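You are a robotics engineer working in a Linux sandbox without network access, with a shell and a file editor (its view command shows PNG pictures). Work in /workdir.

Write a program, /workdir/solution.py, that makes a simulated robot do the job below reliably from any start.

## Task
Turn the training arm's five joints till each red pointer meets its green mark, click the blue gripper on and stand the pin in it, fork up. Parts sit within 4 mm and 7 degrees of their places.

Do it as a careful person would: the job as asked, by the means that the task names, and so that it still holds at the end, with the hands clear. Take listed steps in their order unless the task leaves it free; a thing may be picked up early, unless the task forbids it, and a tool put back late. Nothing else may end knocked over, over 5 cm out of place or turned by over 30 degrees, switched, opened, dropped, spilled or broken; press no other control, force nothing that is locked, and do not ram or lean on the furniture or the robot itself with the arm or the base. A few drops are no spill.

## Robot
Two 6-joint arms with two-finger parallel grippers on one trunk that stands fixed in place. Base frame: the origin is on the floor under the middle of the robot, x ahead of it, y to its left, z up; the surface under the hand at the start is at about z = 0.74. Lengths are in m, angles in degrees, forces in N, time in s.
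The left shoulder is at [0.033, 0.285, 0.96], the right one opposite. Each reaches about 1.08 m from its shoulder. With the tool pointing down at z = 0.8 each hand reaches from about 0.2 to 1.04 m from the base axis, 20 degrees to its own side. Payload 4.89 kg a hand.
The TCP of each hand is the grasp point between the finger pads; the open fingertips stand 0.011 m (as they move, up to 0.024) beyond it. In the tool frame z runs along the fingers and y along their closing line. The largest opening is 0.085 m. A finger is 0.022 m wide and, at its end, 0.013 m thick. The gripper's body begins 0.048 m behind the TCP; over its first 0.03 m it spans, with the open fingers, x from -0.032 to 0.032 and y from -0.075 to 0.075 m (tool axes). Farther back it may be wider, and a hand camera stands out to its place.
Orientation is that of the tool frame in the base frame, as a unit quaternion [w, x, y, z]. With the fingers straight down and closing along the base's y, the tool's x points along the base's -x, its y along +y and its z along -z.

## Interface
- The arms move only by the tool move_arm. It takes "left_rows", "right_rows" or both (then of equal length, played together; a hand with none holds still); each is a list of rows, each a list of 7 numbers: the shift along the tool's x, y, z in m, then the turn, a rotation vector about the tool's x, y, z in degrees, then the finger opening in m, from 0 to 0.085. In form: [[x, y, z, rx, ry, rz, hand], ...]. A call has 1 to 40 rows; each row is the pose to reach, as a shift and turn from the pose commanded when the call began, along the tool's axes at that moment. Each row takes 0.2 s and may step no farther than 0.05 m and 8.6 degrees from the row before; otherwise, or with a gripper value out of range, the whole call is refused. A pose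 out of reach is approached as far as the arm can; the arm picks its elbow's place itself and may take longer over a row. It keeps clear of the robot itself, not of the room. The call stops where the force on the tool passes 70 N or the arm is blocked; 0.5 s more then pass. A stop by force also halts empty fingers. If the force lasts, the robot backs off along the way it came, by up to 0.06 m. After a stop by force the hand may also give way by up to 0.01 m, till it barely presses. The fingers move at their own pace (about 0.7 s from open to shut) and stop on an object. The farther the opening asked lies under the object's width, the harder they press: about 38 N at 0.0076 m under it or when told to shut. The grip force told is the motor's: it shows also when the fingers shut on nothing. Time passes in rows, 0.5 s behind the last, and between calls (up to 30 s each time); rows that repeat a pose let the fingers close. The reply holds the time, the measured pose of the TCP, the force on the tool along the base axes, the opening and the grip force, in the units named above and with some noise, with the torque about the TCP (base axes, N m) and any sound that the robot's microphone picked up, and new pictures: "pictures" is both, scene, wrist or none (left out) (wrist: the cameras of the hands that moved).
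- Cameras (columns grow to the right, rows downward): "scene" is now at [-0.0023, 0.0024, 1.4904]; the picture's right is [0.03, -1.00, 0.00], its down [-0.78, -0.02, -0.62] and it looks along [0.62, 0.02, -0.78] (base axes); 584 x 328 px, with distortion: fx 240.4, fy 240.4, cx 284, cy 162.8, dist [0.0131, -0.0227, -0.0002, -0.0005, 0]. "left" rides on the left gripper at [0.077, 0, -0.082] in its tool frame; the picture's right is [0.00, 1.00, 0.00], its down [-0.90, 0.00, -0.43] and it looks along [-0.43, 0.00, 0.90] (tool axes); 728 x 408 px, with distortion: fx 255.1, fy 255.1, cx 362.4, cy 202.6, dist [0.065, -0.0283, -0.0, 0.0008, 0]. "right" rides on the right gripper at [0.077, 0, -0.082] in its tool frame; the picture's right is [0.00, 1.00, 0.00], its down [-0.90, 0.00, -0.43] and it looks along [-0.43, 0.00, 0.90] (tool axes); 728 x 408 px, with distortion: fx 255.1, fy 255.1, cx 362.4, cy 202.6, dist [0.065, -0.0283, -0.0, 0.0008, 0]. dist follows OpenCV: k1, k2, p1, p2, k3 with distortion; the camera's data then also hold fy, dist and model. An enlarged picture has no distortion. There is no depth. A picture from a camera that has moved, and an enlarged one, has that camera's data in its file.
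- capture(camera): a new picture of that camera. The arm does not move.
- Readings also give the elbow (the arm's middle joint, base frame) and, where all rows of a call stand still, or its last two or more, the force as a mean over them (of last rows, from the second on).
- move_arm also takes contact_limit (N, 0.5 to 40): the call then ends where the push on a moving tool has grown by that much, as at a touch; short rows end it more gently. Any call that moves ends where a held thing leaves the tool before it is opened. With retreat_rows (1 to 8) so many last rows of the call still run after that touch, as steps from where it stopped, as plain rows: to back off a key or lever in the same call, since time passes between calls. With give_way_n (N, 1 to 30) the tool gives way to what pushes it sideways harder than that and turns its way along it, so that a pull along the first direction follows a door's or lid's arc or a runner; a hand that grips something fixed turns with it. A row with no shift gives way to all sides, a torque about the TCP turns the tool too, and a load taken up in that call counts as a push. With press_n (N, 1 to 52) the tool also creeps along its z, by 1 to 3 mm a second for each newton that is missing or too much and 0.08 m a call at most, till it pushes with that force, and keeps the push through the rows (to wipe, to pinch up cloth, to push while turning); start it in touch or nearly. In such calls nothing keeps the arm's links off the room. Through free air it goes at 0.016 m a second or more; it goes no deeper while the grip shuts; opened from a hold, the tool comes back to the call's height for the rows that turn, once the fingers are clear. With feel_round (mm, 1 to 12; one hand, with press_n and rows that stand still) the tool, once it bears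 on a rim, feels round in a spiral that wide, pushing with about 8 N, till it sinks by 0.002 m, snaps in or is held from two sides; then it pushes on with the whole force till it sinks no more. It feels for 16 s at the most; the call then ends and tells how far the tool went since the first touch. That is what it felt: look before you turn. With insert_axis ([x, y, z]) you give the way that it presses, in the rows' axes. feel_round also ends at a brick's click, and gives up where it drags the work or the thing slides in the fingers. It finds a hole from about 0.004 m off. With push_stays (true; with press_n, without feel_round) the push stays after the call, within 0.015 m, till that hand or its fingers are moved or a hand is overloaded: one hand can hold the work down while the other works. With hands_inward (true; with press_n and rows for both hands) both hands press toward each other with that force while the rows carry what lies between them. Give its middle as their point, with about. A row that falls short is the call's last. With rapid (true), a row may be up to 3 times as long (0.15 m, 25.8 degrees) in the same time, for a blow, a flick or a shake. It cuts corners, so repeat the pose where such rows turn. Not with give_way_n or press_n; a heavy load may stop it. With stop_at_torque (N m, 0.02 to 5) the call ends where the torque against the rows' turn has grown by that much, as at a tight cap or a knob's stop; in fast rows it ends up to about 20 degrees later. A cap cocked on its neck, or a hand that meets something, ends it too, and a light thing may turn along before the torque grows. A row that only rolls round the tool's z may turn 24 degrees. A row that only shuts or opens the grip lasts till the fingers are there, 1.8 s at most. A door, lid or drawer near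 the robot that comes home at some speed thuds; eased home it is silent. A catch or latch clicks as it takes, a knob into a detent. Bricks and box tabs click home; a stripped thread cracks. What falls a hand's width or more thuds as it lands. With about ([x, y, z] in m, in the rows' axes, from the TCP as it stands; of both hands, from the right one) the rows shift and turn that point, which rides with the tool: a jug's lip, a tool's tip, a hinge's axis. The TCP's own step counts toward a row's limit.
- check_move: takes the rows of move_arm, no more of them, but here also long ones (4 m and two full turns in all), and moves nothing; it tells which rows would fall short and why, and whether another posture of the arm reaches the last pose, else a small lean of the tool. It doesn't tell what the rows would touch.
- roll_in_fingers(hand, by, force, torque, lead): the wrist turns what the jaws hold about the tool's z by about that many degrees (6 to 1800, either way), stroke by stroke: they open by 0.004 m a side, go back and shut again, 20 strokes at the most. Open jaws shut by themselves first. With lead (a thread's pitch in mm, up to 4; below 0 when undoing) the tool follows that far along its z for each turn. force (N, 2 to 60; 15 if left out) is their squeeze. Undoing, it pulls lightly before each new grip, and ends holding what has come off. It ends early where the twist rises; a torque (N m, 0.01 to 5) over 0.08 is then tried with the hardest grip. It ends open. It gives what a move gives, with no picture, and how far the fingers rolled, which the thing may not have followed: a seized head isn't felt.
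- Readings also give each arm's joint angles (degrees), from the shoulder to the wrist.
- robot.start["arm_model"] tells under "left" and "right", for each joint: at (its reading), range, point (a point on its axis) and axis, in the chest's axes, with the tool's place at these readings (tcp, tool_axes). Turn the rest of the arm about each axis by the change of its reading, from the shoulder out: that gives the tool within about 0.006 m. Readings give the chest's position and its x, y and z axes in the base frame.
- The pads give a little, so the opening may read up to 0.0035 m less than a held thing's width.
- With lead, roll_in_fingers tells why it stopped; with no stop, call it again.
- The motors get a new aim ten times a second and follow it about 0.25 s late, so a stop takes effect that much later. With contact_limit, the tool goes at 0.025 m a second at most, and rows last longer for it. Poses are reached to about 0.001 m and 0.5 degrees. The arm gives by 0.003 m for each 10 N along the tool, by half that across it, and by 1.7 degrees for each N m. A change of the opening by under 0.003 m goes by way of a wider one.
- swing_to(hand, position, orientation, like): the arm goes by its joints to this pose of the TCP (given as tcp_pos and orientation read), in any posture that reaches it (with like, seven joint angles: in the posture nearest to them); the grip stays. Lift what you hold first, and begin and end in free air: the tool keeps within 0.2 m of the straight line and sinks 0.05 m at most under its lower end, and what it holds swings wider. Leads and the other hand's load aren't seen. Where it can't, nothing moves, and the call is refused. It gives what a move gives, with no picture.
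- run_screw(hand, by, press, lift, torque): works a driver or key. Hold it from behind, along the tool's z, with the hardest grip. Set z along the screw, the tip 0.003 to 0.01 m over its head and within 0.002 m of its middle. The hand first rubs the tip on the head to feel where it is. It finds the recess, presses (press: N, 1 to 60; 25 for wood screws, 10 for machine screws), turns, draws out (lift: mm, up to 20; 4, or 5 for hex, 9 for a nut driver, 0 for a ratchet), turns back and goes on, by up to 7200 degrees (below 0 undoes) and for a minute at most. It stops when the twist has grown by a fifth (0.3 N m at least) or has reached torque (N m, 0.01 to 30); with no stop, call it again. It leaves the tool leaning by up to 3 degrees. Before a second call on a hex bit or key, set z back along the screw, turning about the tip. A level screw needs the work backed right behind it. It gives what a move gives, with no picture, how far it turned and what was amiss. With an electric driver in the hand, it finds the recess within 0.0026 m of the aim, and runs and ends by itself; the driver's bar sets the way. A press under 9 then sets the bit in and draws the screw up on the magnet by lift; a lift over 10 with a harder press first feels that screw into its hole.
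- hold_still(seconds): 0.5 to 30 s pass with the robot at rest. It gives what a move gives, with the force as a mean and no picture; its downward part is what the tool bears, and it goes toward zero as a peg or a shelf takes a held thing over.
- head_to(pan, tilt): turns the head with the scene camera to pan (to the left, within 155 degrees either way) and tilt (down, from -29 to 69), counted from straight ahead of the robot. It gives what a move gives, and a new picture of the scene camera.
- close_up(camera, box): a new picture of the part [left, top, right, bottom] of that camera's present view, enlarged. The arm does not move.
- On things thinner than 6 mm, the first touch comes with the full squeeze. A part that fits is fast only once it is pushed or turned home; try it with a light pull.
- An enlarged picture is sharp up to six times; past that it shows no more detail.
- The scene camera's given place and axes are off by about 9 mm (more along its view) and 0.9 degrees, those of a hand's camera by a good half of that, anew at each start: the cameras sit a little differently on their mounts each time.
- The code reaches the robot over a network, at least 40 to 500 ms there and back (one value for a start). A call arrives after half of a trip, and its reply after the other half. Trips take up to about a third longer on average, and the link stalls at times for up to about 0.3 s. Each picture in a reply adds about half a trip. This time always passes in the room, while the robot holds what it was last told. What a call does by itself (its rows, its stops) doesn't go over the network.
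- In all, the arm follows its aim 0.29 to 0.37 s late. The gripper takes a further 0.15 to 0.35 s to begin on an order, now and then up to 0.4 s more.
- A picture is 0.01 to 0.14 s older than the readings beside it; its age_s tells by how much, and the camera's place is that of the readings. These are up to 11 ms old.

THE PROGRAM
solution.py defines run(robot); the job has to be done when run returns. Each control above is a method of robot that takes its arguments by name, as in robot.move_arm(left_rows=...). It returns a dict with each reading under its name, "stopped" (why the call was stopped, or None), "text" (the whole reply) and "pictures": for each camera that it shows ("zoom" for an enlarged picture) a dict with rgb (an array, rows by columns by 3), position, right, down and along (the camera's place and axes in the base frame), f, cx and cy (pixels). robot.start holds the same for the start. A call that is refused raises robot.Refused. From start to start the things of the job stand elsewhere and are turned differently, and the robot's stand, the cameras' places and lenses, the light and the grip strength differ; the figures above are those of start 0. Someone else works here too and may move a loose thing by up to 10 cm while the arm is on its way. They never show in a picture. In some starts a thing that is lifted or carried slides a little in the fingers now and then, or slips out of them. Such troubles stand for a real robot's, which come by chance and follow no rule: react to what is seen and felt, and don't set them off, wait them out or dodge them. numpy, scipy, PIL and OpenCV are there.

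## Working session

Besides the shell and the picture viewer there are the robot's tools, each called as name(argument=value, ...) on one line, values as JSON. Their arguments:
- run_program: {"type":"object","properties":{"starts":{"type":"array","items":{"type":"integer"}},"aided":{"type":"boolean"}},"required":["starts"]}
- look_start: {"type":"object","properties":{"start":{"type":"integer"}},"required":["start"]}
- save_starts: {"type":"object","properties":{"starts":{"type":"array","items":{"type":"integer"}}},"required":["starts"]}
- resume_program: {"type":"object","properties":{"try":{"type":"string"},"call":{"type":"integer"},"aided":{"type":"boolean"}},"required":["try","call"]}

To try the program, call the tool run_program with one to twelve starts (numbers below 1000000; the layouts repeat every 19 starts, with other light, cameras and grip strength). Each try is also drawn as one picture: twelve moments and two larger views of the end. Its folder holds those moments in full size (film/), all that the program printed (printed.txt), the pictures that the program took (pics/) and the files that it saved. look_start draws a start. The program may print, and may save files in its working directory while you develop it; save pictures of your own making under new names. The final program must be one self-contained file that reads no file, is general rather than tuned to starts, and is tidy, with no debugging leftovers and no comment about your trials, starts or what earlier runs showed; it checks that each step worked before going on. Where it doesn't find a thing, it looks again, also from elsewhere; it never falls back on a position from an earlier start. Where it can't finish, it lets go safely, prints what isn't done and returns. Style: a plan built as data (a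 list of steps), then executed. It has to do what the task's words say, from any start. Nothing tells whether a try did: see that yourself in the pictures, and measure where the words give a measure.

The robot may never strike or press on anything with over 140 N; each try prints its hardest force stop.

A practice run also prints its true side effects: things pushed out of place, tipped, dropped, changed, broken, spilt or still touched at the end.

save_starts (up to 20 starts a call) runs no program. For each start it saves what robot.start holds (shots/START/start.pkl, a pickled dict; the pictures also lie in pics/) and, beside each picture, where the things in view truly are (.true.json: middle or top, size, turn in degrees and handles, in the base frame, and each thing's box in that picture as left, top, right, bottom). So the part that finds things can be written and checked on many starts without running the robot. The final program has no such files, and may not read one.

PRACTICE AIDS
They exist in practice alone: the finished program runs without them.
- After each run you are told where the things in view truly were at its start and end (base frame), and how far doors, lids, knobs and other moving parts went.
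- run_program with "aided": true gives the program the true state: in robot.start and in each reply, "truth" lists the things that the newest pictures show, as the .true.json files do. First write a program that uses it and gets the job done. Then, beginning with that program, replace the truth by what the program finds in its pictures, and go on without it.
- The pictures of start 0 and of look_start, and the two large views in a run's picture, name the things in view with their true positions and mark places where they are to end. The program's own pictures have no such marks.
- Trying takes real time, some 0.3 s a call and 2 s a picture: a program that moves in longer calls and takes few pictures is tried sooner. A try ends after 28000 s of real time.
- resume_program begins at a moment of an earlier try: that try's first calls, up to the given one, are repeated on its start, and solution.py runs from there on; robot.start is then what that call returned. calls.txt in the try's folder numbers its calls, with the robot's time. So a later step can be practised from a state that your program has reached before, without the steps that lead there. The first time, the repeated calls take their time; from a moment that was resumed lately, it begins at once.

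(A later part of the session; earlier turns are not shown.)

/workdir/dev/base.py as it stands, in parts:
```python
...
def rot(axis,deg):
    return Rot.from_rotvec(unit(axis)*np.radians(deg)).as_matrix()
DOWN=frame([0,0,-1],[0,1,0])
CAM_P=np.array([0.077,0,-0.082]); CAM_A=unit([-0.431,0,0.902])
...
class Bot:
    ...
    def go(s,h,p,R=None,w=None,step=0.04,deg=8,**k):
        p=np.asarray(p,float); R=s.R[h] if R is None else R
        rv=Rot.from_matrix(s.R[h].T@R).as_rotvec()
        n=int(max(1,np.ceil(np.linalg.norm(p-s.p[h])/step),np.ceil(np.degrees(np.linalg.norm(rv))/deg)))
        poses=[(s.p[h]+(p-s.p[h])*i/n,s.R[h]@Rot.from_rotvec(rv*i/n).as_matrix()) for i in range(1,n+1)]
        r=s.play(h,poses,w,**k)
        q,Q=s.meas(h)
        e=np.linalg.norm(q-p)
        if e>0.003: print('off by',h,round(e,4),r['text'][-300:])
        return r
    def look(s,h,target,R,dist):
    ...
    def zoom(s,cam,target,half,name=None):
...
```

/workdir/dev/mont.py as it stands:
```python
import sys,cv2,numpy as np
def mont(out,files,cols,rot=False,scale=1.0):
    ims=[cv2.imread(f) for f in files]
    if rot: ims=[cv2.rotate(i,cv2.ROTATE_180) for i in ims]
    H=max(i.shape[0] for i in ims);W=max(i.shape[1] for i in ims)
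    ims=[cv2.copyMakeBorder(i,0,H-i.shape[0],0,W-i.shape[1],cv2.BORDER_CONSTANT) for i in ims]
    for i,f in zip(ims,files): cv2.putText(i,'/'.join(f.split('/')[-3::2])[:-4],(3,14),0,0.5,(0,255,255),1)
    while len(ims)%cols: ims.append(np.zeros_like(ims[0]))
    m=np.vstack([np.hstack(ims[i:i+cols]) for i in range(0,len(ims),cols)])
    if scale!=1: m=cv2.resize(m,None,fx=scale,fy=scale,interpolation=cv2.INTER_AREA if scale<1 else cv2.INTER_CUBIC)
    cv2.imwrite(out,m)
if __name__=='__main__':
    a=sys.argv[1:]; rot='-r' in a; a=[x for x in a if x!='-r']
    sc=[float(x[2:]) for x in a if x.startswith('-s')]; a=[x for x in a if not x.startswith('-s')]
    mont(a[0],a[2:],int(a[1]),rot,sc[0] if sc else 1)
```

View /workdir/pics/a.png

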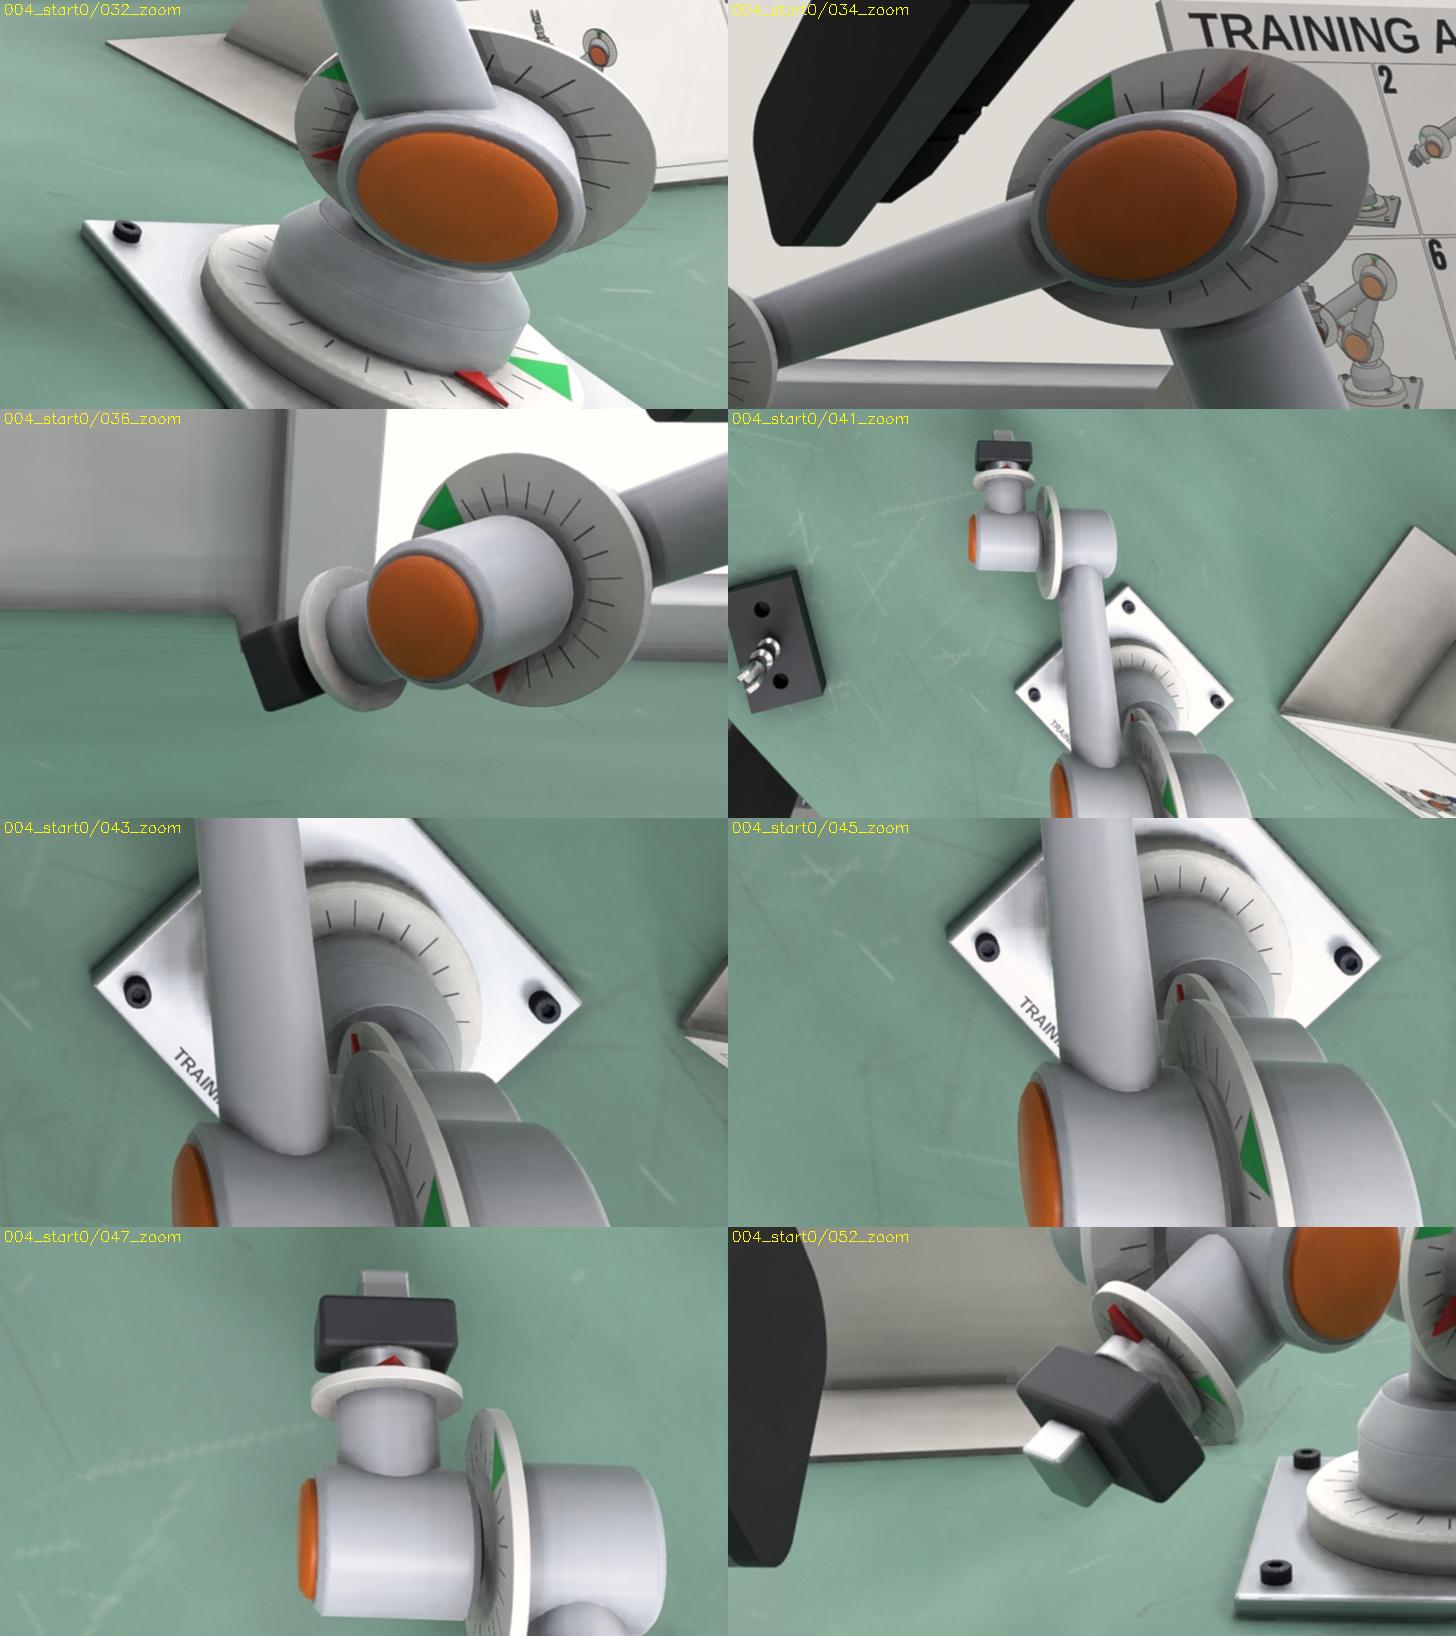

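```bash
cd /workdir; python3 - <<'E'
s=open('dev/base.py').read()
s=s.replace("if e>0.003: print('off by',h,round(e,4),r['text'][-300:])","if e>0.003:\n            print('off by',h,round(e,4),r['text'][:200]); s.p[h],s.R[h]=q,Q")
s+='''
def aim(target,dist,az,el,roll=0):
    """tool pose whose camera looks at target from azimuth az (0 = from the robot), el degrees off the vertical"""
    R=rot([0,0,1],az)@rot([0,1,0],-(el-25.5))@DOWN
    R=rot(R@CAM_A,roll)@R
    return np.asarray(target,float)-R@CAM_A*dist-R@CAM_P,R
'''
open('dev/base.py','w').write(s)
E
cat > dev/e3.py <<'E'
def run(robot):
    b=Bot(robot); np.set_printoptions(precision=4,suppress=True)
    b.go('left',[0.45,0.45,1.1])
    print(b.last['text'])
    for i in range(3):
        r=robot.hold_still(seconds=0.5); print(r['left_tcp_pos'],r['left_orientation'])
    out=[]
    def shots(h,L):
        for t,half in L: out.append(b.zoom(h,t,half))
    A=[([0.655,-0.01,0.76],0.08),([0.64,0.005,0.835],0.05),([0.645,0.085,0.939],0.05),([0.70,0.19,0.87],0.05)]
    for (t,d,az,el,roll) in [([0.655,-0.01,0.78],0.38,0,0,0),([0.655,0.0,0.78],0.36,0,30,0),([0.66,0.03,0.84],0.36,45,55,0),([0.66,0.03,0.84],0.36,90,40,0)]:
        p,R=aim(t,d,az,el,roll); print(p)
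        b.go('right',p,R); r=robot.hold_still(seconds=0.5); print(r['right_tcp_pos'],r['right_joint angles'])
        shots('right',A)
    b.go('right',[0.45,-0.45,1.1],DOWN)
    for (t,d,az,el,roll) in [([0.66,0.09,0.86],0.34,-45,30,0),([0.66,0.09,0.86],0.34,-45,55,0),([0.68,0.12,0.86],0.30,-90,40,0),([0.68,0.15,0.88],0.30,-45,0,0),([0.68,0.15,0.88],0.27,-135,45,0)]:
        p,R=aim(t,d,az,el,roll); print(p)
        b.go('left',p,R); r=robot.hold_still(seconds=0.5); print(r['left_tcp_pos'],r['left_joint angles'])
        shots('left',A)
    pickle.dump(out,open('views.pkl','wb'))
E
cat dev/base.py dev/e3.py > solution.py
```

```text
(no output)
```

run_program(starts=[0])

```text
start 0: the program ran to its end; ended at 57 s after 95 calls; force stops 0; side effects: none; picture: runs/005_start0/film.png
truly, at the start (base frame, m): sample clevis pin middle [0.475, 0.222, 0.778], turned -94.0 degrees; blue gripper middle [0.587, -0.254, 0.759], turned -133.0 degrees; training arm forearm middle [0.677, 0.128, 0.908], turned to -60.0 degrees (shut -60.0, open 0.0); training arm wrist middle [0.69, 0.196, 0.875], turned to 120.0 degrees (shut 120.0, open 0.0); training arm upper link middle [0.647, 0.041, 0.888], turned to 60.0 degrees (shut 60.0, open 0.0); training arm flange middle [0.717, 0.222, 0.854], turned to 90.0 degrees (shut 90.0, open 0.0); black pin block middle [0.475, 0.222, 0.749], turned -118.0 degrees; leaflet middle [0.872, -0.298, 0.873], turned -79.0 degrees; training arm turret middle [0.654, -0.009, 0.807], turned to -45.0 degrees (shut -45.0, open 0.0)
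truly, at the end (base frame, m): sample clevis pin middle [0.475, 0.222, 0.778], turned -94.0 degrees; blue gripper middle [0.587, -0.254, 0.759], turned -133.0 degrees; training arm wrist middle [0.69, 0.196, 0.875], turned to 120.0 degrees (shut 120.0, open 0.0); training arm forearm middle [0.677, 0.128, 0.908], turned to -60.0 degrees (shut -60.0, open 0.0); training arm flange middle [0.717, 0.222, 0.854], turned to 90.0 degrees (shut 90.0, open 0.0); training arm upper link middle [0.647, 0.041, 0.888], turned to 60.0 degrees (shut 60.0, open 0.0); training arm turret middle [0.654, -0.009, 0.807], turned to -45.0 degrees (shut -45.0, open 0.0); black pin block middle [0.475, 0.222, 0.749], turned -118.0 degrees
truly, parts that move: training arm forearm turns from -60 (shut) to 0 (open) degrees: -60 at the start, -60 to -60 on the way, -60 at the end; training arm wrist turns from 120 (shut) to 0 (open) degrees: 120 at the start, 120 to 120 on the way, 120 at the end; training arm upper link turns from 60 (shut) to 0 (open) degrees: 60 at the start, 60 to 60 on the way, 60 at the end; training arm flange turns from 90 (shut) to 0 (open) degrees: 90 at the start, 90 to 90 on the way, 90 at the end; training arm turret turns from -45 (shut) to 0 (open) degrees: -45 at the start, -45 to -45 on the way, -45 at the end
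368, 134, 574, 250] (409, 728, 3) 902.2
zoom right [459, 199, 616, 287] (409, 728, 3) 1203.3
[0.558  0.     1.0159]
[0.5566, -0.0001, 1.0149] [29.1, 20.0, 0.0, 86.3, 110.3, 92.0, 29.0]
zoom right [258, 142, 452, 251] (409, 728, 3) 958.9
zoom right [291, 174, 441, 258] (409, 728, 3) 1243.0
zoom right [357, 229, 567, 347] (409, 728, 3) 896.4
zoom right [447, 232, 596, 316] (409, 728, 3) 1254.2
[ 0.5273 -0.1027  1.0128]
[0.5269, -0.1032, 1.013] [14.0, 0.4, 0.0, 121.0, 147.2, 75.5, -27.7]
zoom right [250, 93, 442, 201] (409, 728, 3) 975.5
zoom right [292, 148, 427, 224] (409, 728, 3) 1376.1
zoom right [331, 240, 471, 319] (409, 728, 3) 1336.6
zoom right [360, 234, 459, 290] (409, 728, 3) 1871.7
[ 0.66   -0.1065  1.0555]
[0.66, -0.1067, 1.0554] [11.0, 21.0, 0.0, 79.6, 103.3, 75.9, -78.7]
zoom right [273, 98, 458, 202] (409, 728, 3) 1011.9
zoom right [311, 150, 442, 224] (409, 728, 3) 1411.9
zoom right [303, 248, 446, 328] (409, 728, 3) 1308.6
zoom right [287, 257, 391, 315] (409, 728, 3) 1796.1
[0.5985 0.1515 1.0786]
[0.5981, 0.1524, 1.077] [12.6, 10.9, 0.0, 88.7, 103.6, 87.6, -32.3]
zoom left [241, 162, 399, 251] (409, 728, 3) 1175.7
zoom left [253, 187, 371, 254] (409, 728, 3) 1560.7
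zoom left [263, 187, 433, 282] (409, 728, 3) 1100.1
zoom left [369, 135, 516, 217] (409, 728, 3) 1275.5
[0.5389 0.2111 1.0214]
[0.5393, 0.2095, 1.0197] [-1.2, -6.0, 0.0, 124.8, 140.3, 69.2, -42.3]
zoom left [239, 132, 401, 223] (409, 728, 3) 1150.8
zoom left [256, 173, 372, 238] (409, 728, 3) 1606.9
zoom left [271, 211, 429, 300] (409, 728, 3) 1181.4
zoom left [371, 145, 524, 231] (409, 728, 3) 1215.2
[0.68   0.2179 1.0296]
[0.6786, 0.2167, 1.0287] [0.8, 19.4, 0.0, 85.2, 104.7, 75.4, -89.1]
zoom left [269, 176, 428, 265] (409, 728, 3) 1174.3
zoom left [278, 215, 394, 281] (409, 728, 3) 1588.7
zoom left [241, 228, 416, 326] (409, 728, 3) 1071.6
zoom left [291, 100, 476, 204] (409, 728, 3) 1012.5
[0.704  0.126  1.0728]
[0.704, 0.1266, 1.0726] [17.5, 49.2, 0.0, 27.1, 53.5, 101.4, -25.1]
zoom left [196, 211, 369, 308] (409, 728, 3) 1084.4
zoom left [199, 220, 331, 294] (409, 728, 3) 1416.0
zoom left [192, 172, 381, 277] (409, 728, 3) 998.0
zoom left [323, 149, 470, 231] (409, 728, 3) 1274.0
[0.7444 0.2144 1.0192]
[0.745, 0.2149, 1.0179] [1.0, 37.1, 0.0, 57.1, 80.5, 75.9, -135.4]
zoom left [334, 161, 496, 252] (409, 728, 3) 1148.1
zoom left [351, 209, 466, 274] (409, 728, 3) 1609.6
zoom left [298, 241, 462, 333] (409, 728, 3) 1142.0
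zoom left [254, 113, 438, 216] (409, 728, 3) 1017.8
```

```bash
cd /workdir; head -32 runs/005_start0/printed.txt; ls runs/005_start0; P=runs/005_start0/pics; python3 dev/mont.py pics/a.png 4 -r -s0.66 $(ls $P/*zoom.png | head -16);  python3 dev/mont.py pics/b.png 4 -r -s0.66 $(ls $P/*zoom.png | tail -20)
```

```text
t: 2.1
left_tcp_pos: [0.4494, 0.4491, 1.1]
left_orientation: [0.001, 0.0, 1.0, -0.002]
left_contact_force: [-0.1, -0.6, -0.2]
left_moment: [-0.01, -0.01, 0.02]
left_width: 0.0851
left_grip_force: 0.0
left_joint angles: [-24.5, -17.1, 0.0, 110.7, 93.6, 89.7, -24.5]
left_elbow: [-0.0513, 0.3594, 1.3651]
right_tcp_pos: [0.6783, -0.2793, 1.0727]
right_orientation: [0.0, 0.0, 1.0, 0.0]
right_contact_force: [0.1, -0.2, -0.7]
right_moment: [0.0, -0.04, 0.02]
right_width: 0.0851
right_grip_force: 0.0
right_joint angles: [0.6, 17.9, 0.0, 79.3, 97.3, 90.0, 0.6]
right_elbow: [0.1914, -0.4131, 1.3652]
left joints allow a turn about the tool's z of: [150.0, -200.0]
chest position: [0.0002, -0.0002, 0.9601]
chest axes: [[1.0, 0.0001, -0.0001], [-0.0001, 1.0, 0.0], [0.0001, 0.0, 1.0]]
head pan, tilt: [1.7, 51.3]
[0.4497, 0.449, 1.1] [0.0, 0.0, 1.0, 0.0]
[0.4497, 0.449, 1.1] [0.0, 0.0, 1.0, 0.0]
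[0.4497, 0.449, 1.1] [0.0, 0.0, 1.0, 0.0]
[ 0.6889 -0.01    1.0528]
[0.6876, -0.0089, 1.0531] [20.2, 63.9, 0.0, 1.1, 41.0, 81.7, 18.3]
zoom right [271, 151, 453, 254] (409, 728, 3) 1014.6
zoom right [303, 152, 443, 230] (409, 728, 3) 1333.6
zoom right [368, 134, 574, 250] (409, 728, 3) 902.2
zoom right [459, 199, 616, 287] (409, 728, 3) 1203.3
[0.558  0.     1.0159]
[0.5566, -0.0001, 1.0149] [29.1, 20.0, 0.0, 86.3, 110.3, 92.0, 29.0]
calls.txt
film
film.png
pics
printed.txt
solution.py
views.pkl
```

View /workdir/pics/a.png

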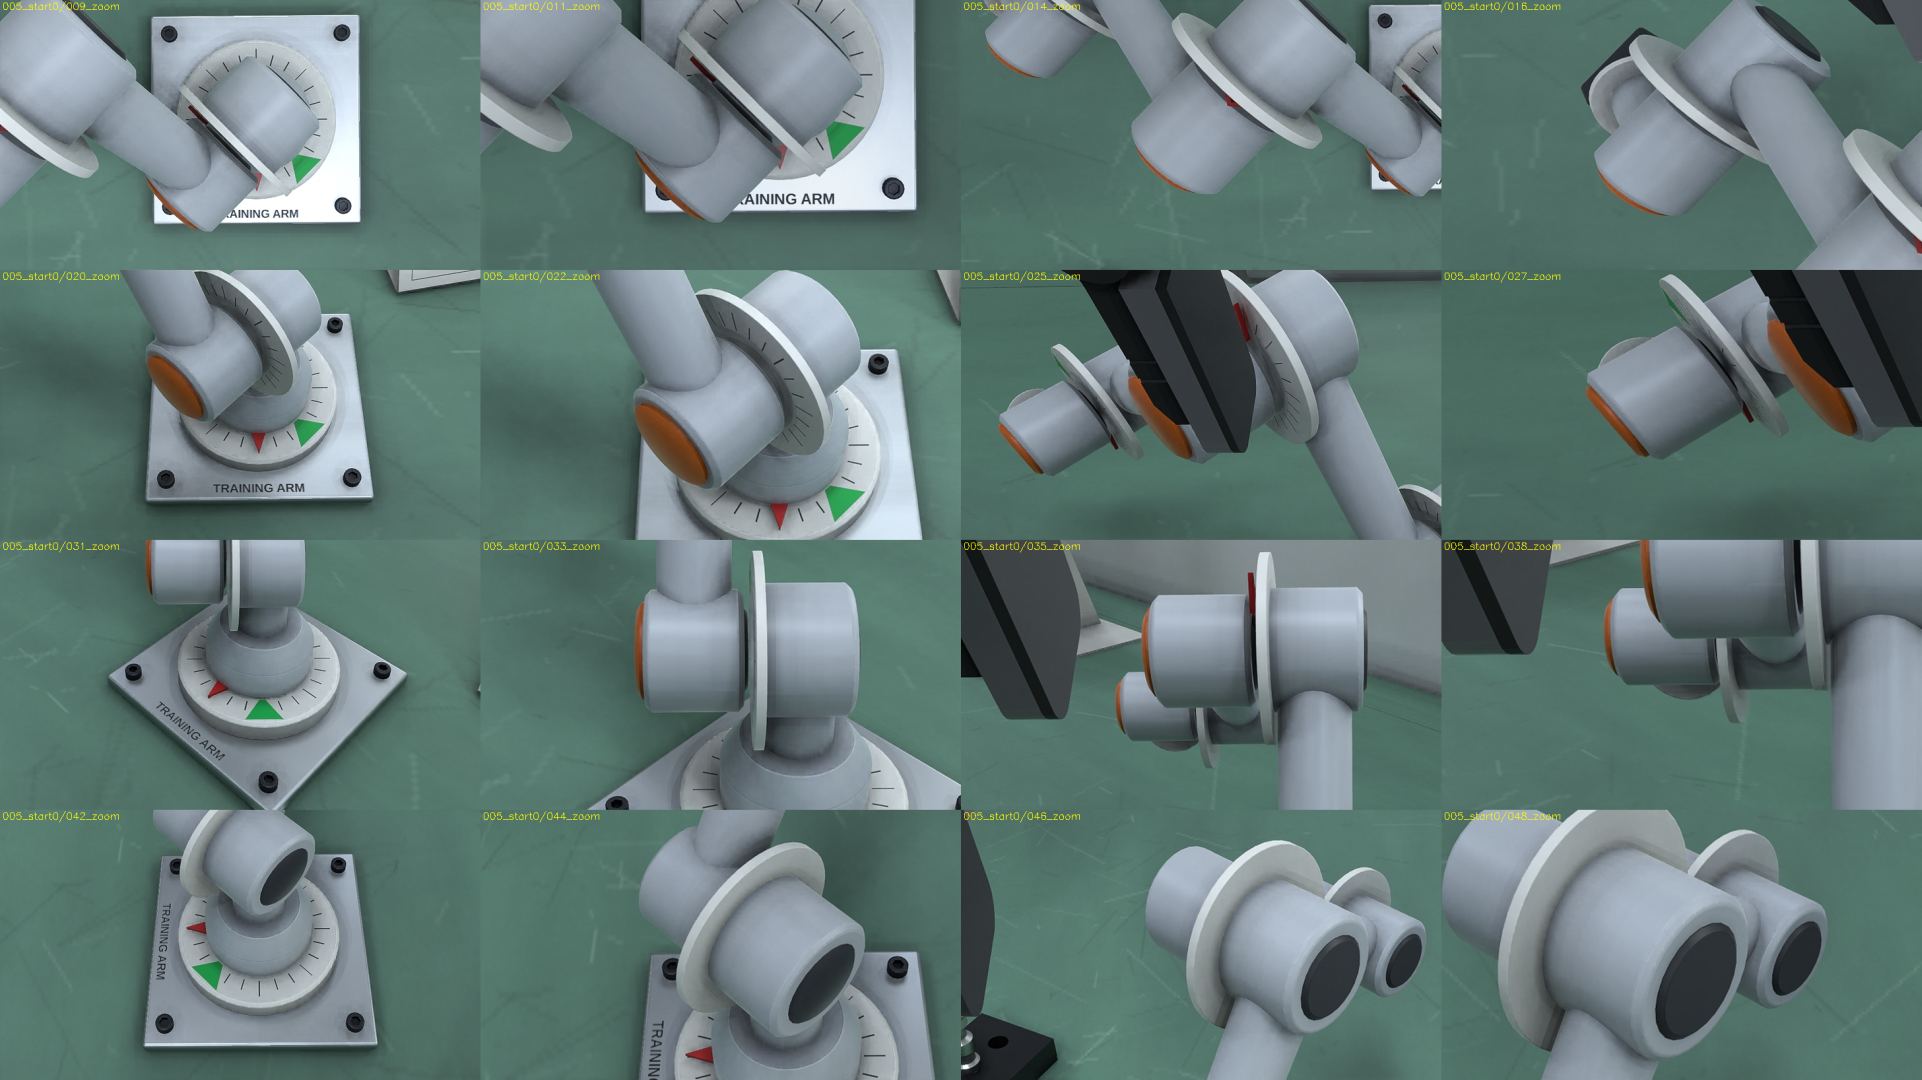

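View /workdir/pics/b.png

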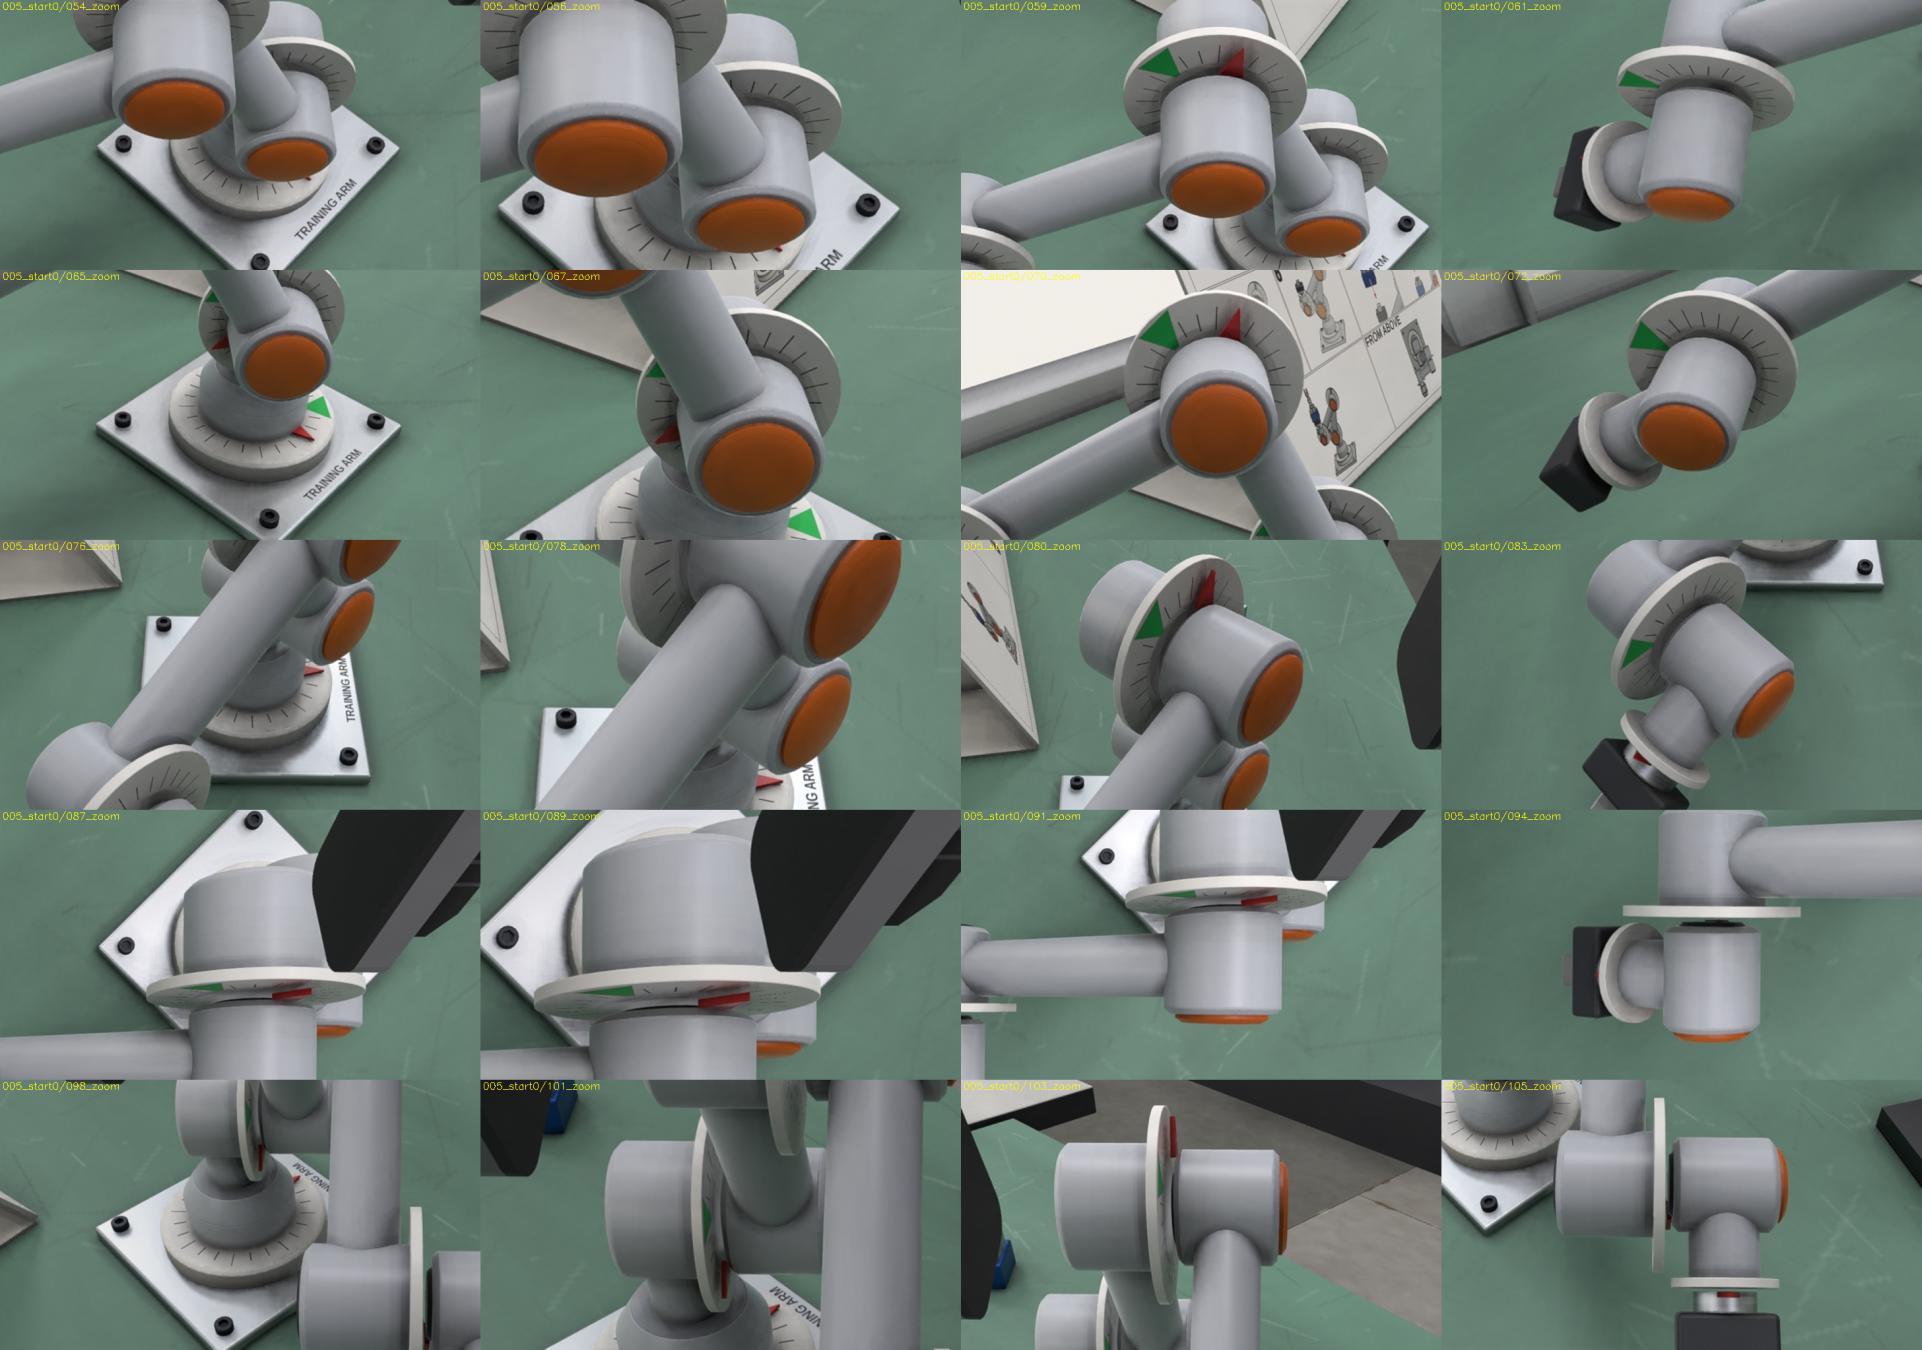

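```bash
cd /workdir; cat > dev/fit.py <<'E'
import numpy as np, cv2, pickle
from scipy.spatial.transform import Rotation as Rot
from base import *

def T(R=None,p=(0,0,0)):
    M=np.eye(4); M[:3,3]=p
    if R is not None: M[:3,:3]=R
    return M
def rz(d):
    c,s=np.cos(np.radians(d)),np.sin(np.radians(d)); return np.array([[c,-s,0],[s,c,0],[0,0,1.]])
def rx(d):
    c,s=np.cos(np.radians(d)),np.sin(np.radians(d)); return np.array([[1.,0,0],[0,c,-s],[0,s,c]])
ZX=np.array([[0,0,1.],[1,0,0],[0,1,0]])
def cyl(F,r,z0,z1,edges='st',at=(0,0)):
    return ('cyl',F@T(np.diag([r,r,(z1-z0)/2]),(at[0],at[1],(z0+z1)/2)),edges)
def box(F,hx,hy,z0,z1,edges='all',at=(0,0)):
    return ('box',F@T(np.diag([hx,hy,(z1-z0)/2]),(at[0],at[1],(z0+z1)/2)),edges)
def tri(F,r0,r1,hw,z):
    return ('tri',F@T(np.diag([r1-r0,hw,1e-4]),(r0,0,z)),'all')

def outline(kind,M,edges,eye,step):
    """edge points and tangents in the solid's unit coordinates"""
    e=np.linalg.solve(M,np.r_[eye,1])[:3]; size=np.linalg.norm(M[:3,:3],axis=0)
    P=[];D=[]
    def line(a,b):
        a,b=np.array(a,float),np.array(b,float)
        n=max(2,int(np.linalg.norm((b-a)*size)/step)); t=np.linspace(0.15,0.85,n)[:,None] if n<8 else np.linspace(1/n,1-1/n,n)[:,None]
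        P.append(a+(b-a)*t); D.append(np.tile(b-a,(n,1)))
    if kind=='cyl':
        rho=np.hypot(e[0],e[1])
        if 's' in edges and rho>1.05:
            for sg in(-1,1):
                a=np.arctan2(e[1],e[0])+sg*np.arccos(1/rho); line([np.cos(a),np.sin(a),-1],[np.cos(a),np.sin(a),1])
        a=np.linspace(0,2*np.pi,max(12,int(2*np.pi*size[0]/step)),endpoint=False); c,s=np.cos(a),np.sin(a)
        side=c*e[0]+s*e[1]>1
        for tag,z in(('t',1),('b',-1)):
            top=e[2]*z>1
            if tag in edges: k=side|top
            elif tag.upper() in edges: k=side^top
            else: continue
            P.append(np.c_[c,s,np.full_like(c,z)][k]); D.append(np.c_[-s,c,0*c][k])
    elif kind=='box':
        for ax in range(3):
            i,j=(ax+1)%3,(ax+2)%3
            for si in(-1,1):
                for sj in(-1,1):
                    fi,fj=e[i]*si>1,e[j]*sj>1
                    a=np.zeros(3);a[i]=si;a[j]=sj;b=a.copy();a[ax]=-1;b[ax]=1
                    top=a[2]==1 and b[2]==1; foot=a[2]==-1 and b[2]==-1
                    if {'all':fi or fj,'sil':fi!=fj,'top':top and(fi or fj),'up':(fi or fj)and not foot,'':False}[edges]: line(a,b)
    else:
        if e[2]>0:
            line([0,1,0],[1,0,0]); line([0,-1,0],[1,0,0])
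    return (np.vstack(P),np.vstack(D)) if P else (np.zeros((0,3)),np.zeros((0,3)))

def hidden(solids,own,X,eye):
    out=np.zeros(len(X),bool); L=np.linalg.norm(X-eye,axis=1)
    for k,(kind,M,_) in enumerate(solids):
        if kind=='tri': continue
        I=np.linalg.inv(M); o=I[:3,:3]@eye+I[:3,3]; d=(X-eye)@I[:3,:3].T+1e-12
        t0,t1=(-1-o)/d,(1-o)/d; lo,hi=np.minimum(t0,t1),np.maximum(t0,t1)
        if kind=='box': lo,hi=lo.max(1),hi.min(1)
        else:
            a=(d[:,:2]**2).sum(1); b=d[:,:2]@o[:2]; q=b*b-a*(o[:2]@o[:2]-1); r=np.sqrt(np.maximum(q,0))
            lo,hi=np.maximum(lo[:,2],(-b-r)/a),np.where(q>0,np.minimum(hi[:,2],(-b+r)/a),-1)
        out|=(lo<hi)&(hi>0)&(lo<1-0.0004/L)&(own!=k)
    return out

def camera(pic,m):
    A=np.column_stack([pic['right'],pic['down'],pic['along']]); U,_,V=np.linalg.svd(A); A=U@V
    return pic['position']+A@m[:3],A@Rot.from_rotvec(m[3:]).as_matrix()
def pix(pic,cam,X):
    c=(X-cam[0])@cam[1]; return c[:,:2]/c[:,2:]*pic['f']+[pic['cx']+OFF,pic['cy']+OFF]
OFF=-0.5
def samples(solids,pic,cam,step):
    U=[];D=[];K=[]
    for k,(kind,M,ed) in enumerate(solids):
        u,d=outline(kind,M,ed,cam[0],step); U.append(u);D.append(d);K.append(np.full(len(u),k))
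    U,D,K=np.vstack(U),np.vstack(D),np.concatenate(K)
    Ms=np.array([s[1] for s in solids])[K]
    X=np.einsum('nij,nj->ni',Ms[:,:3,:3],U)+Ms[:,:3,3]; Dw=np.einsum('nij,nj->ni',Ms[:,:3,:3],D); Dw/=np.linalg.norm(Dw,axis=1)[:,None]
    p=pix(pic,cam,X); H,W=pic['rgb'].shape[:2]
    ok=(p[:,0]>4)&(p[:,0]<W-5)&(p[:,1]>4)&(p[:,1]<H-5)
    ok[ok]=~hidden(solids,K[ok],X[ok],cam[0])
    t=pix(pic,cam,X+1e-4*Dw)-p; t/=np.linalg.norm(t,axis=1)[:,None]+1e-12
    scale=pic['f']/((X-cam[0])@cam[1][:,2])
    return K[ok],U[ok],p[ok],t[ok],scale[ok]
def search(pic,p,t,scale,reach):
    if 'soft' not in pic: pic['soft']=cv2.GaussianBlur(np.sqrt(pic['rgb'].astype(np.float32)*255),(0,0),0.9)
    n=np.c_[-t[:,1],t[:,0]]; R=np.maximum(reach*scale,2.0); N=int(np.ceil(R.max()))+2
    s=np.arange(-N,N+1.0); prof=0
    for o in(-2,0,2):
        q=(p+o*t)[:,None]+s[None,:,None]*n[:,None]
        prof=prof+cv2.remap(pic['soft'],q[...,0].astype(np.float32),q[...,1].astype(np.float32),cv2.INTER_LINEAR,borderMode=cv2.BORDER_REPLICATE)/3
    g=np.linalg.norm(prof[:,2:]-prof[:,:-2],axis=2); s=s[1:-1]
    peak=(g[:,1:-1]>=g[:,:-2])&(g[:,1:-1]>g[:,2:])
    score=np.where(peak,np.sqrt(g[:,1:-1])*np.exp(-(s[1:-1]/R[:,None])**2),0)
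    i=score.argmax(1)+1; r=np.arange(len(p)); a,b,c=g[r,i-1],g[r,i],g[r,i+1]
    off=s[i]+0.5*(a-c)/np.minimum(a-2*b+c,-1e-6)
    ok=(score.max(1)>0)&(b>6)&(np.abs(off)<R)
    return p+off[:,None]*n,n,np.where(ok,np.minimum(b/25,1),0)

def fit(model,x,sig,views,reaches=(0.006,0.004,0.003,0.002,0.0015,0.001,0.001,0.0007),step=0.0025,verbose=False):
    x=dict(x); x0=dict(x); names=list(sig); S=np.array([sig[n] for n in names])
    def mount(x,v): return np.array([x.get(v['cam']+str(i),0) for i in range(6)])
    for reach in reaches:
        solids=model(x); obs=[]
        for v in views:
            K,U,p,t,sc=samples(solids,v,camera(v,mount(x,v)),step)
            if len(K)==0: continue
            q,n,w=search(v,p,t,sc,reach); obs.append((v,K,np.c_[U,np.ones(len(U))],q,n,w,sc))
        def resid(x):
            Ms=np.array([s[1] for s in model(x)])
            return np.concatenate([((pix(v,camera(v,mount(x,v)),np.einsum('nij,nj->ni',Ms[K,:3],U))-q)*n).sum(1)/sc for v,K,U,q,n,w,sc in obs])
        r0=resid(x); w0=np.concatenate([o[5] for o in obs])
        J=np.column_stack([(resid({**x,n:x[n]+1e-3*sig[n]})-r0)/1e-3 for n in names])
        pr=np.array([x[n]-x0[n] for n in names])/S; d=np.zeros(len(names)); c=reach/3
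        for _ in range(6):
            r=r0+J@d; w=w0/(1+(r/c)**2)**2/(0.001**2)
            H=J.T@(J*w[:,None])+np.eye(len(names))
            d=-np.linalg.solve(H,J.T@(w*r0)+pr)
        for n,k in zip(names,d*S): x[n]+=k
        r=r0+J@d
        if verbose: print(reach,len(r),'inl',np.mean((np.abs(r)<0.0004)&(w0>0)).round(3),'med',np.median(np.abs(r[w0>0]))*1e3)
    x['_sd']=dict(zip(names,np.sqrt(np.diag(np.linalg.inv(H)))*S))
    x['_inl']=np.mean((np.abs(r)<0.0004)&(w0>0))
    i=0; x['_per']=[]
    for o in obs:
        m=len(o[1]); rr=r[i:i+m]; ww=w0[i:i+m]; x['_per'].append(round(float(np.median(np.abs(rr[ww>0]))*1e3),2) if (ww>0).any() else -1); i+=m
    return x
def draw(model,x,v,step=0.0012):
    m=np.array([x.get(v['cam']+str(i),0) for i in range(6)])
    K,U,p,t,sc=samples(model(x),v,camera(v,m),step); im=np.ascontiguousarray(v['rgb'][:,:,::-1])
    for a in p: cv2.circle(im,(int(a[0]*16),int(a[1]*16)),12,(255,0,255),-1,cv2.LINE_AA,4)
    return cv2.rotate(im,cv2.ROTATE_180) if v['cam']!='scene' else im
def sheet(ims,cols,out,scale=1):
    H=max(i.shape[0] for i in ims);W=max(i.shape[1] for i in ims)
    ims=[cv2.copyMakeBorder(i,0,H-i.shape[0],0,W-i.shape[1],cv2.BORDER_CONSTANT) for i in ims]
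    while len(ims)%cols: ims.append(np.zeros_like(ims[0]))
    m=np.vstack([np.hstack(ims[i:i+cols]) for i in range(0,len(ims),cols)])
    cv2.imwrite(out,cv2.resize(m,None,fx=scale,fy=scale,interpolation=cv2.INTER_AREA) if scale!=1 else m)
E
cat > dev/geo.py <<'E'
import sys; sys.path.insert(0,'dev')
from fit import *
mm=1e-3
DIM=dict(ph=63,pz=8,sx=52.5,sr=5,sz=13,dr=47,dz=22,
 h1r=23,h1a=-16,d1r=35,d1a=16,d1b=19,k1r=21,c1r=17,c1a=58,ur=13.5,
 h2r=21,d2r=33,d2a=16,d2b=19,k2r=19,c2r=16,c2a=58,fr=11,
 h3r=18,d3r=29,d3a=16,d3b=19,k3r=16,c3r=14,c3a=58,nr=11,
 d4r=17,d4a=33,d4b=36,clr=9.5,bx=10,by=16,b0=43,b1=59,pg=5.5,p1=69,
 L1=120,L2=120,H=95,A1=40,A2=40,A3=40,
 g0a=0,g1a=0,g2a=0,g3a=0)
def arm(x):
    g=lambda k:x[k]*mm
    B=T(rz(x['yaw']),(x['x'],x['y'],x['z']))
    F1=B@T(rz(x['q1']))@T(rz(180),(0,0,g('H')))
    F2=F1@T(rx(x['q2']-30),(g('A1'),0,0))
    E=F2@T(None,(0,0,g('L1'))); F3=E@T(rx(x['q3']+150),(g('A2'),0,0))
    Wr=F3@T(None,(0,0,g('L2'))); F4=Wr@T(rx(x['q4']-120),(g('A3'),0,0))
    F5=F4@T(rz(x['q5']))
    S=[box(B,g('ph'),g('ph'),0,g('pz'),'top'),cyl(B,g('dr'),g('pz'),g('dz'),'t'),cyl(B,0.031,g('dz'),0.04,''),cyl(B,0.014,0.04,0.09,'')]
    S+=[cyl(B,g('sr'),g('pz'),g('sz'),'sTB',(i*g('sx'),j*g('sx'))) for i in(-1,1) for j in(-1,1)]
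    for i,F in zip('123',(F1,E,Wr)):
        A=F@T(ZX)
        S+=[cyl(A,g(f'h{i}r'),-0.014,0.015,'s'),cyl(A,g(f'd{i}r'),g(f'd{i}a'),g(f'd{i}b'),'tb'),cyl(A,g(f'k{i}r'),0.024,0.055,'s'),cyl(A,g(f'c{i}r'),0.055,g(f'c{i}a'),'T')]
    S+=[cyl(F2,g('ur'),0,g('L1'),'s'),cyl(F3,g('fr'),0,g('L2'),'s'),cyl(F4,g('nr'),0,g('d4a'),'s'),cyl(F4,g('d4r'),g('d4a'),g('d4b'),'tb'),
        cyl(F4,g('clr'),g('d4b'),g('b0'),'s'),box(F5,g('bx'),g('by'),g('b0'),g('b1'),'sil'),box(F5,g('pg'),g('pg'),g('b1'),g('p1'),'up')]
    return S
if __name__=='__main__':
    V=pickle.load(open('runs/005_start0/views.pkl','rb'))
    for i,v in enumerate(V): v['cam']='right' if i<16 else 'left'
    x=dict(DIM,x=0.655,y=-0.01,z=0.74,yaw=0,q1=-45,q2=60,q3=-60,q4=120,q5=90)
    sig=dict(x=0.005,y=0.005,z=0.005,yaw=1)
    for c in('left','right'):
        for i in range(6): x[c+str(i)]=0; sig[c+str(i)]=0.004 if i<3 else 0.008
    x=fit(arm,x,sig,V,reaches=(0.008,0.006,0.005,0.004,0.003),verbose=True,step=0.004)
    for k in DIM: 
        if k[0]!='g': sig[k]=3
    for k in('q1','q2','q3','q4','q5'): sig[k]=1
    x=fit(arm,x,sig,V,reaches=(0.004,0.004,0.003,0.003,0.002,0.002,0.0015,0.001,0.001),verbose=True,step=0.003)
    print({k:round(float(v),4 if abs(v)<1 else 2) for k,v in x.items() if k[0]!='_'}); print(x['_per'])
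    pickle.dump(x,open('dev/x.pkl','wb'))
    sheet([draw(arm,x,V[i]) for i in(4,9,10,12,19,22,23,27,31,35)],2,'pics/a.png')
E
time python3 dev/geo.py
```

```text
0.008 8113 inl 0.107 med 1.923734899863576
0.006 8144 inl 0.137 med 1.2062168913358648
0.005 8089 inl 0.182 med 0.9814770552864582
0.004 8053 inl 0.2 med 0.8797227636091896
0.003 8076 inl 0.22 med 0.7505680321557752
0.004 10658 inl 0.417 med 0.3503215706652938
0.004 10542 inl 0.461 med 0.2662139801710372
0.003 10579 inl 0.495 med 0.19325276726622623
0.003 10589 inl 0.5 med 0.1889632320643958
0.002 10596 inl 0.521 med 0.14501016969680847
0.002 10605 inl 0.528 med 0.14200959229861804
0.0015 10607 inl 0.537 med 0.1254938548839174
0.001 10608 inl 0.539 med 0.10404974898616112
0.001 10612 inl 0.539 med 0.10515598614292448
{'ph': 64.35, 'pz': 8.23, 'sx': 52.9, 'sr': 4.63, 'sz': 13.65, 'dr': 47.86, 'dz': 20.1, 'h1r': 24.98, 'h1a': -16.0, 'd1r': 36.78, 'd1a': 15.16, 'd1b': 18.83, 'k1r': 22.97, 'c1r': 18.03, 'c1a': 59.88, 'ur': 13.94, 'h2r': 22.02, 'd2r': 33.89, 'd2a': 15.14, 'd2b': 18.65, 'k2r': 19.97, 'c2r': 17.87, 'c2a': 58.14, 'fr': 11.95, 'h3r': 18.93, 'd3r': 30.88, 'd3a': 14.9, 'd3b': 18.49, 'k3r': 16.92, 'c3r': 14.77, 'c3a': 57.95, 'nr': 12.47, 'd4r': 18.46, 'd4a': 35.93, 'd4b': 35.92, 'clr': 10.78, 'bx': 9.82, 'by': 16.46, 'b0': 44.44, 'b1': 57.07, 'pg': 4.58, 'p1': 68.09, 'L1': 119.8, 'L2': 119.72, 'H': 96.11, 'A1': 40.13, 'A2': 40.1, 'A3': 39.92, 'g0a': 0.0, 'g1a': 0.0, 'g2a': 0.0, 'g3a': 0.0, 'x': 0.6551, 'y': -0.01, 'z': 0.7402, 'yaw': -0.1637, 'q1': -45.08, 'q2': 60.1, 'q3': -60.06, 'q4': 120.04, 'q5': 90.0, 'left0': 0.0042, 'left1': 0.0014, 'left2': 0.0046, 'left3': -0.0015, 'left4': 0.0037, 'left5': -0.0048, 'right0': 0.006, 'right1': 0.0032, 'right2': -0.0061, 'right3': 0.0129, 'right4': -0.0048, 'right5':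 0.0084}
[0.27, 0.32, 0.48, 0.27, 0.29, 0.5, 0.39, 0.32, 0.37, 0.2, 0.35, 0.33, 0.35, 0.38, 0.43, 0.39, 0.07, 0.06, 0.05, 0.07, 0.13, 0.11, 0.13, 0.1, 0.13, 0.11, 0.1, 0.11, 0.06, 0.09, 0.07, 0.04, 0.09, 0.06, 0.06, 0.07]
real	0m16.160s
user	0m16.931s
sys	0m0.583s
```

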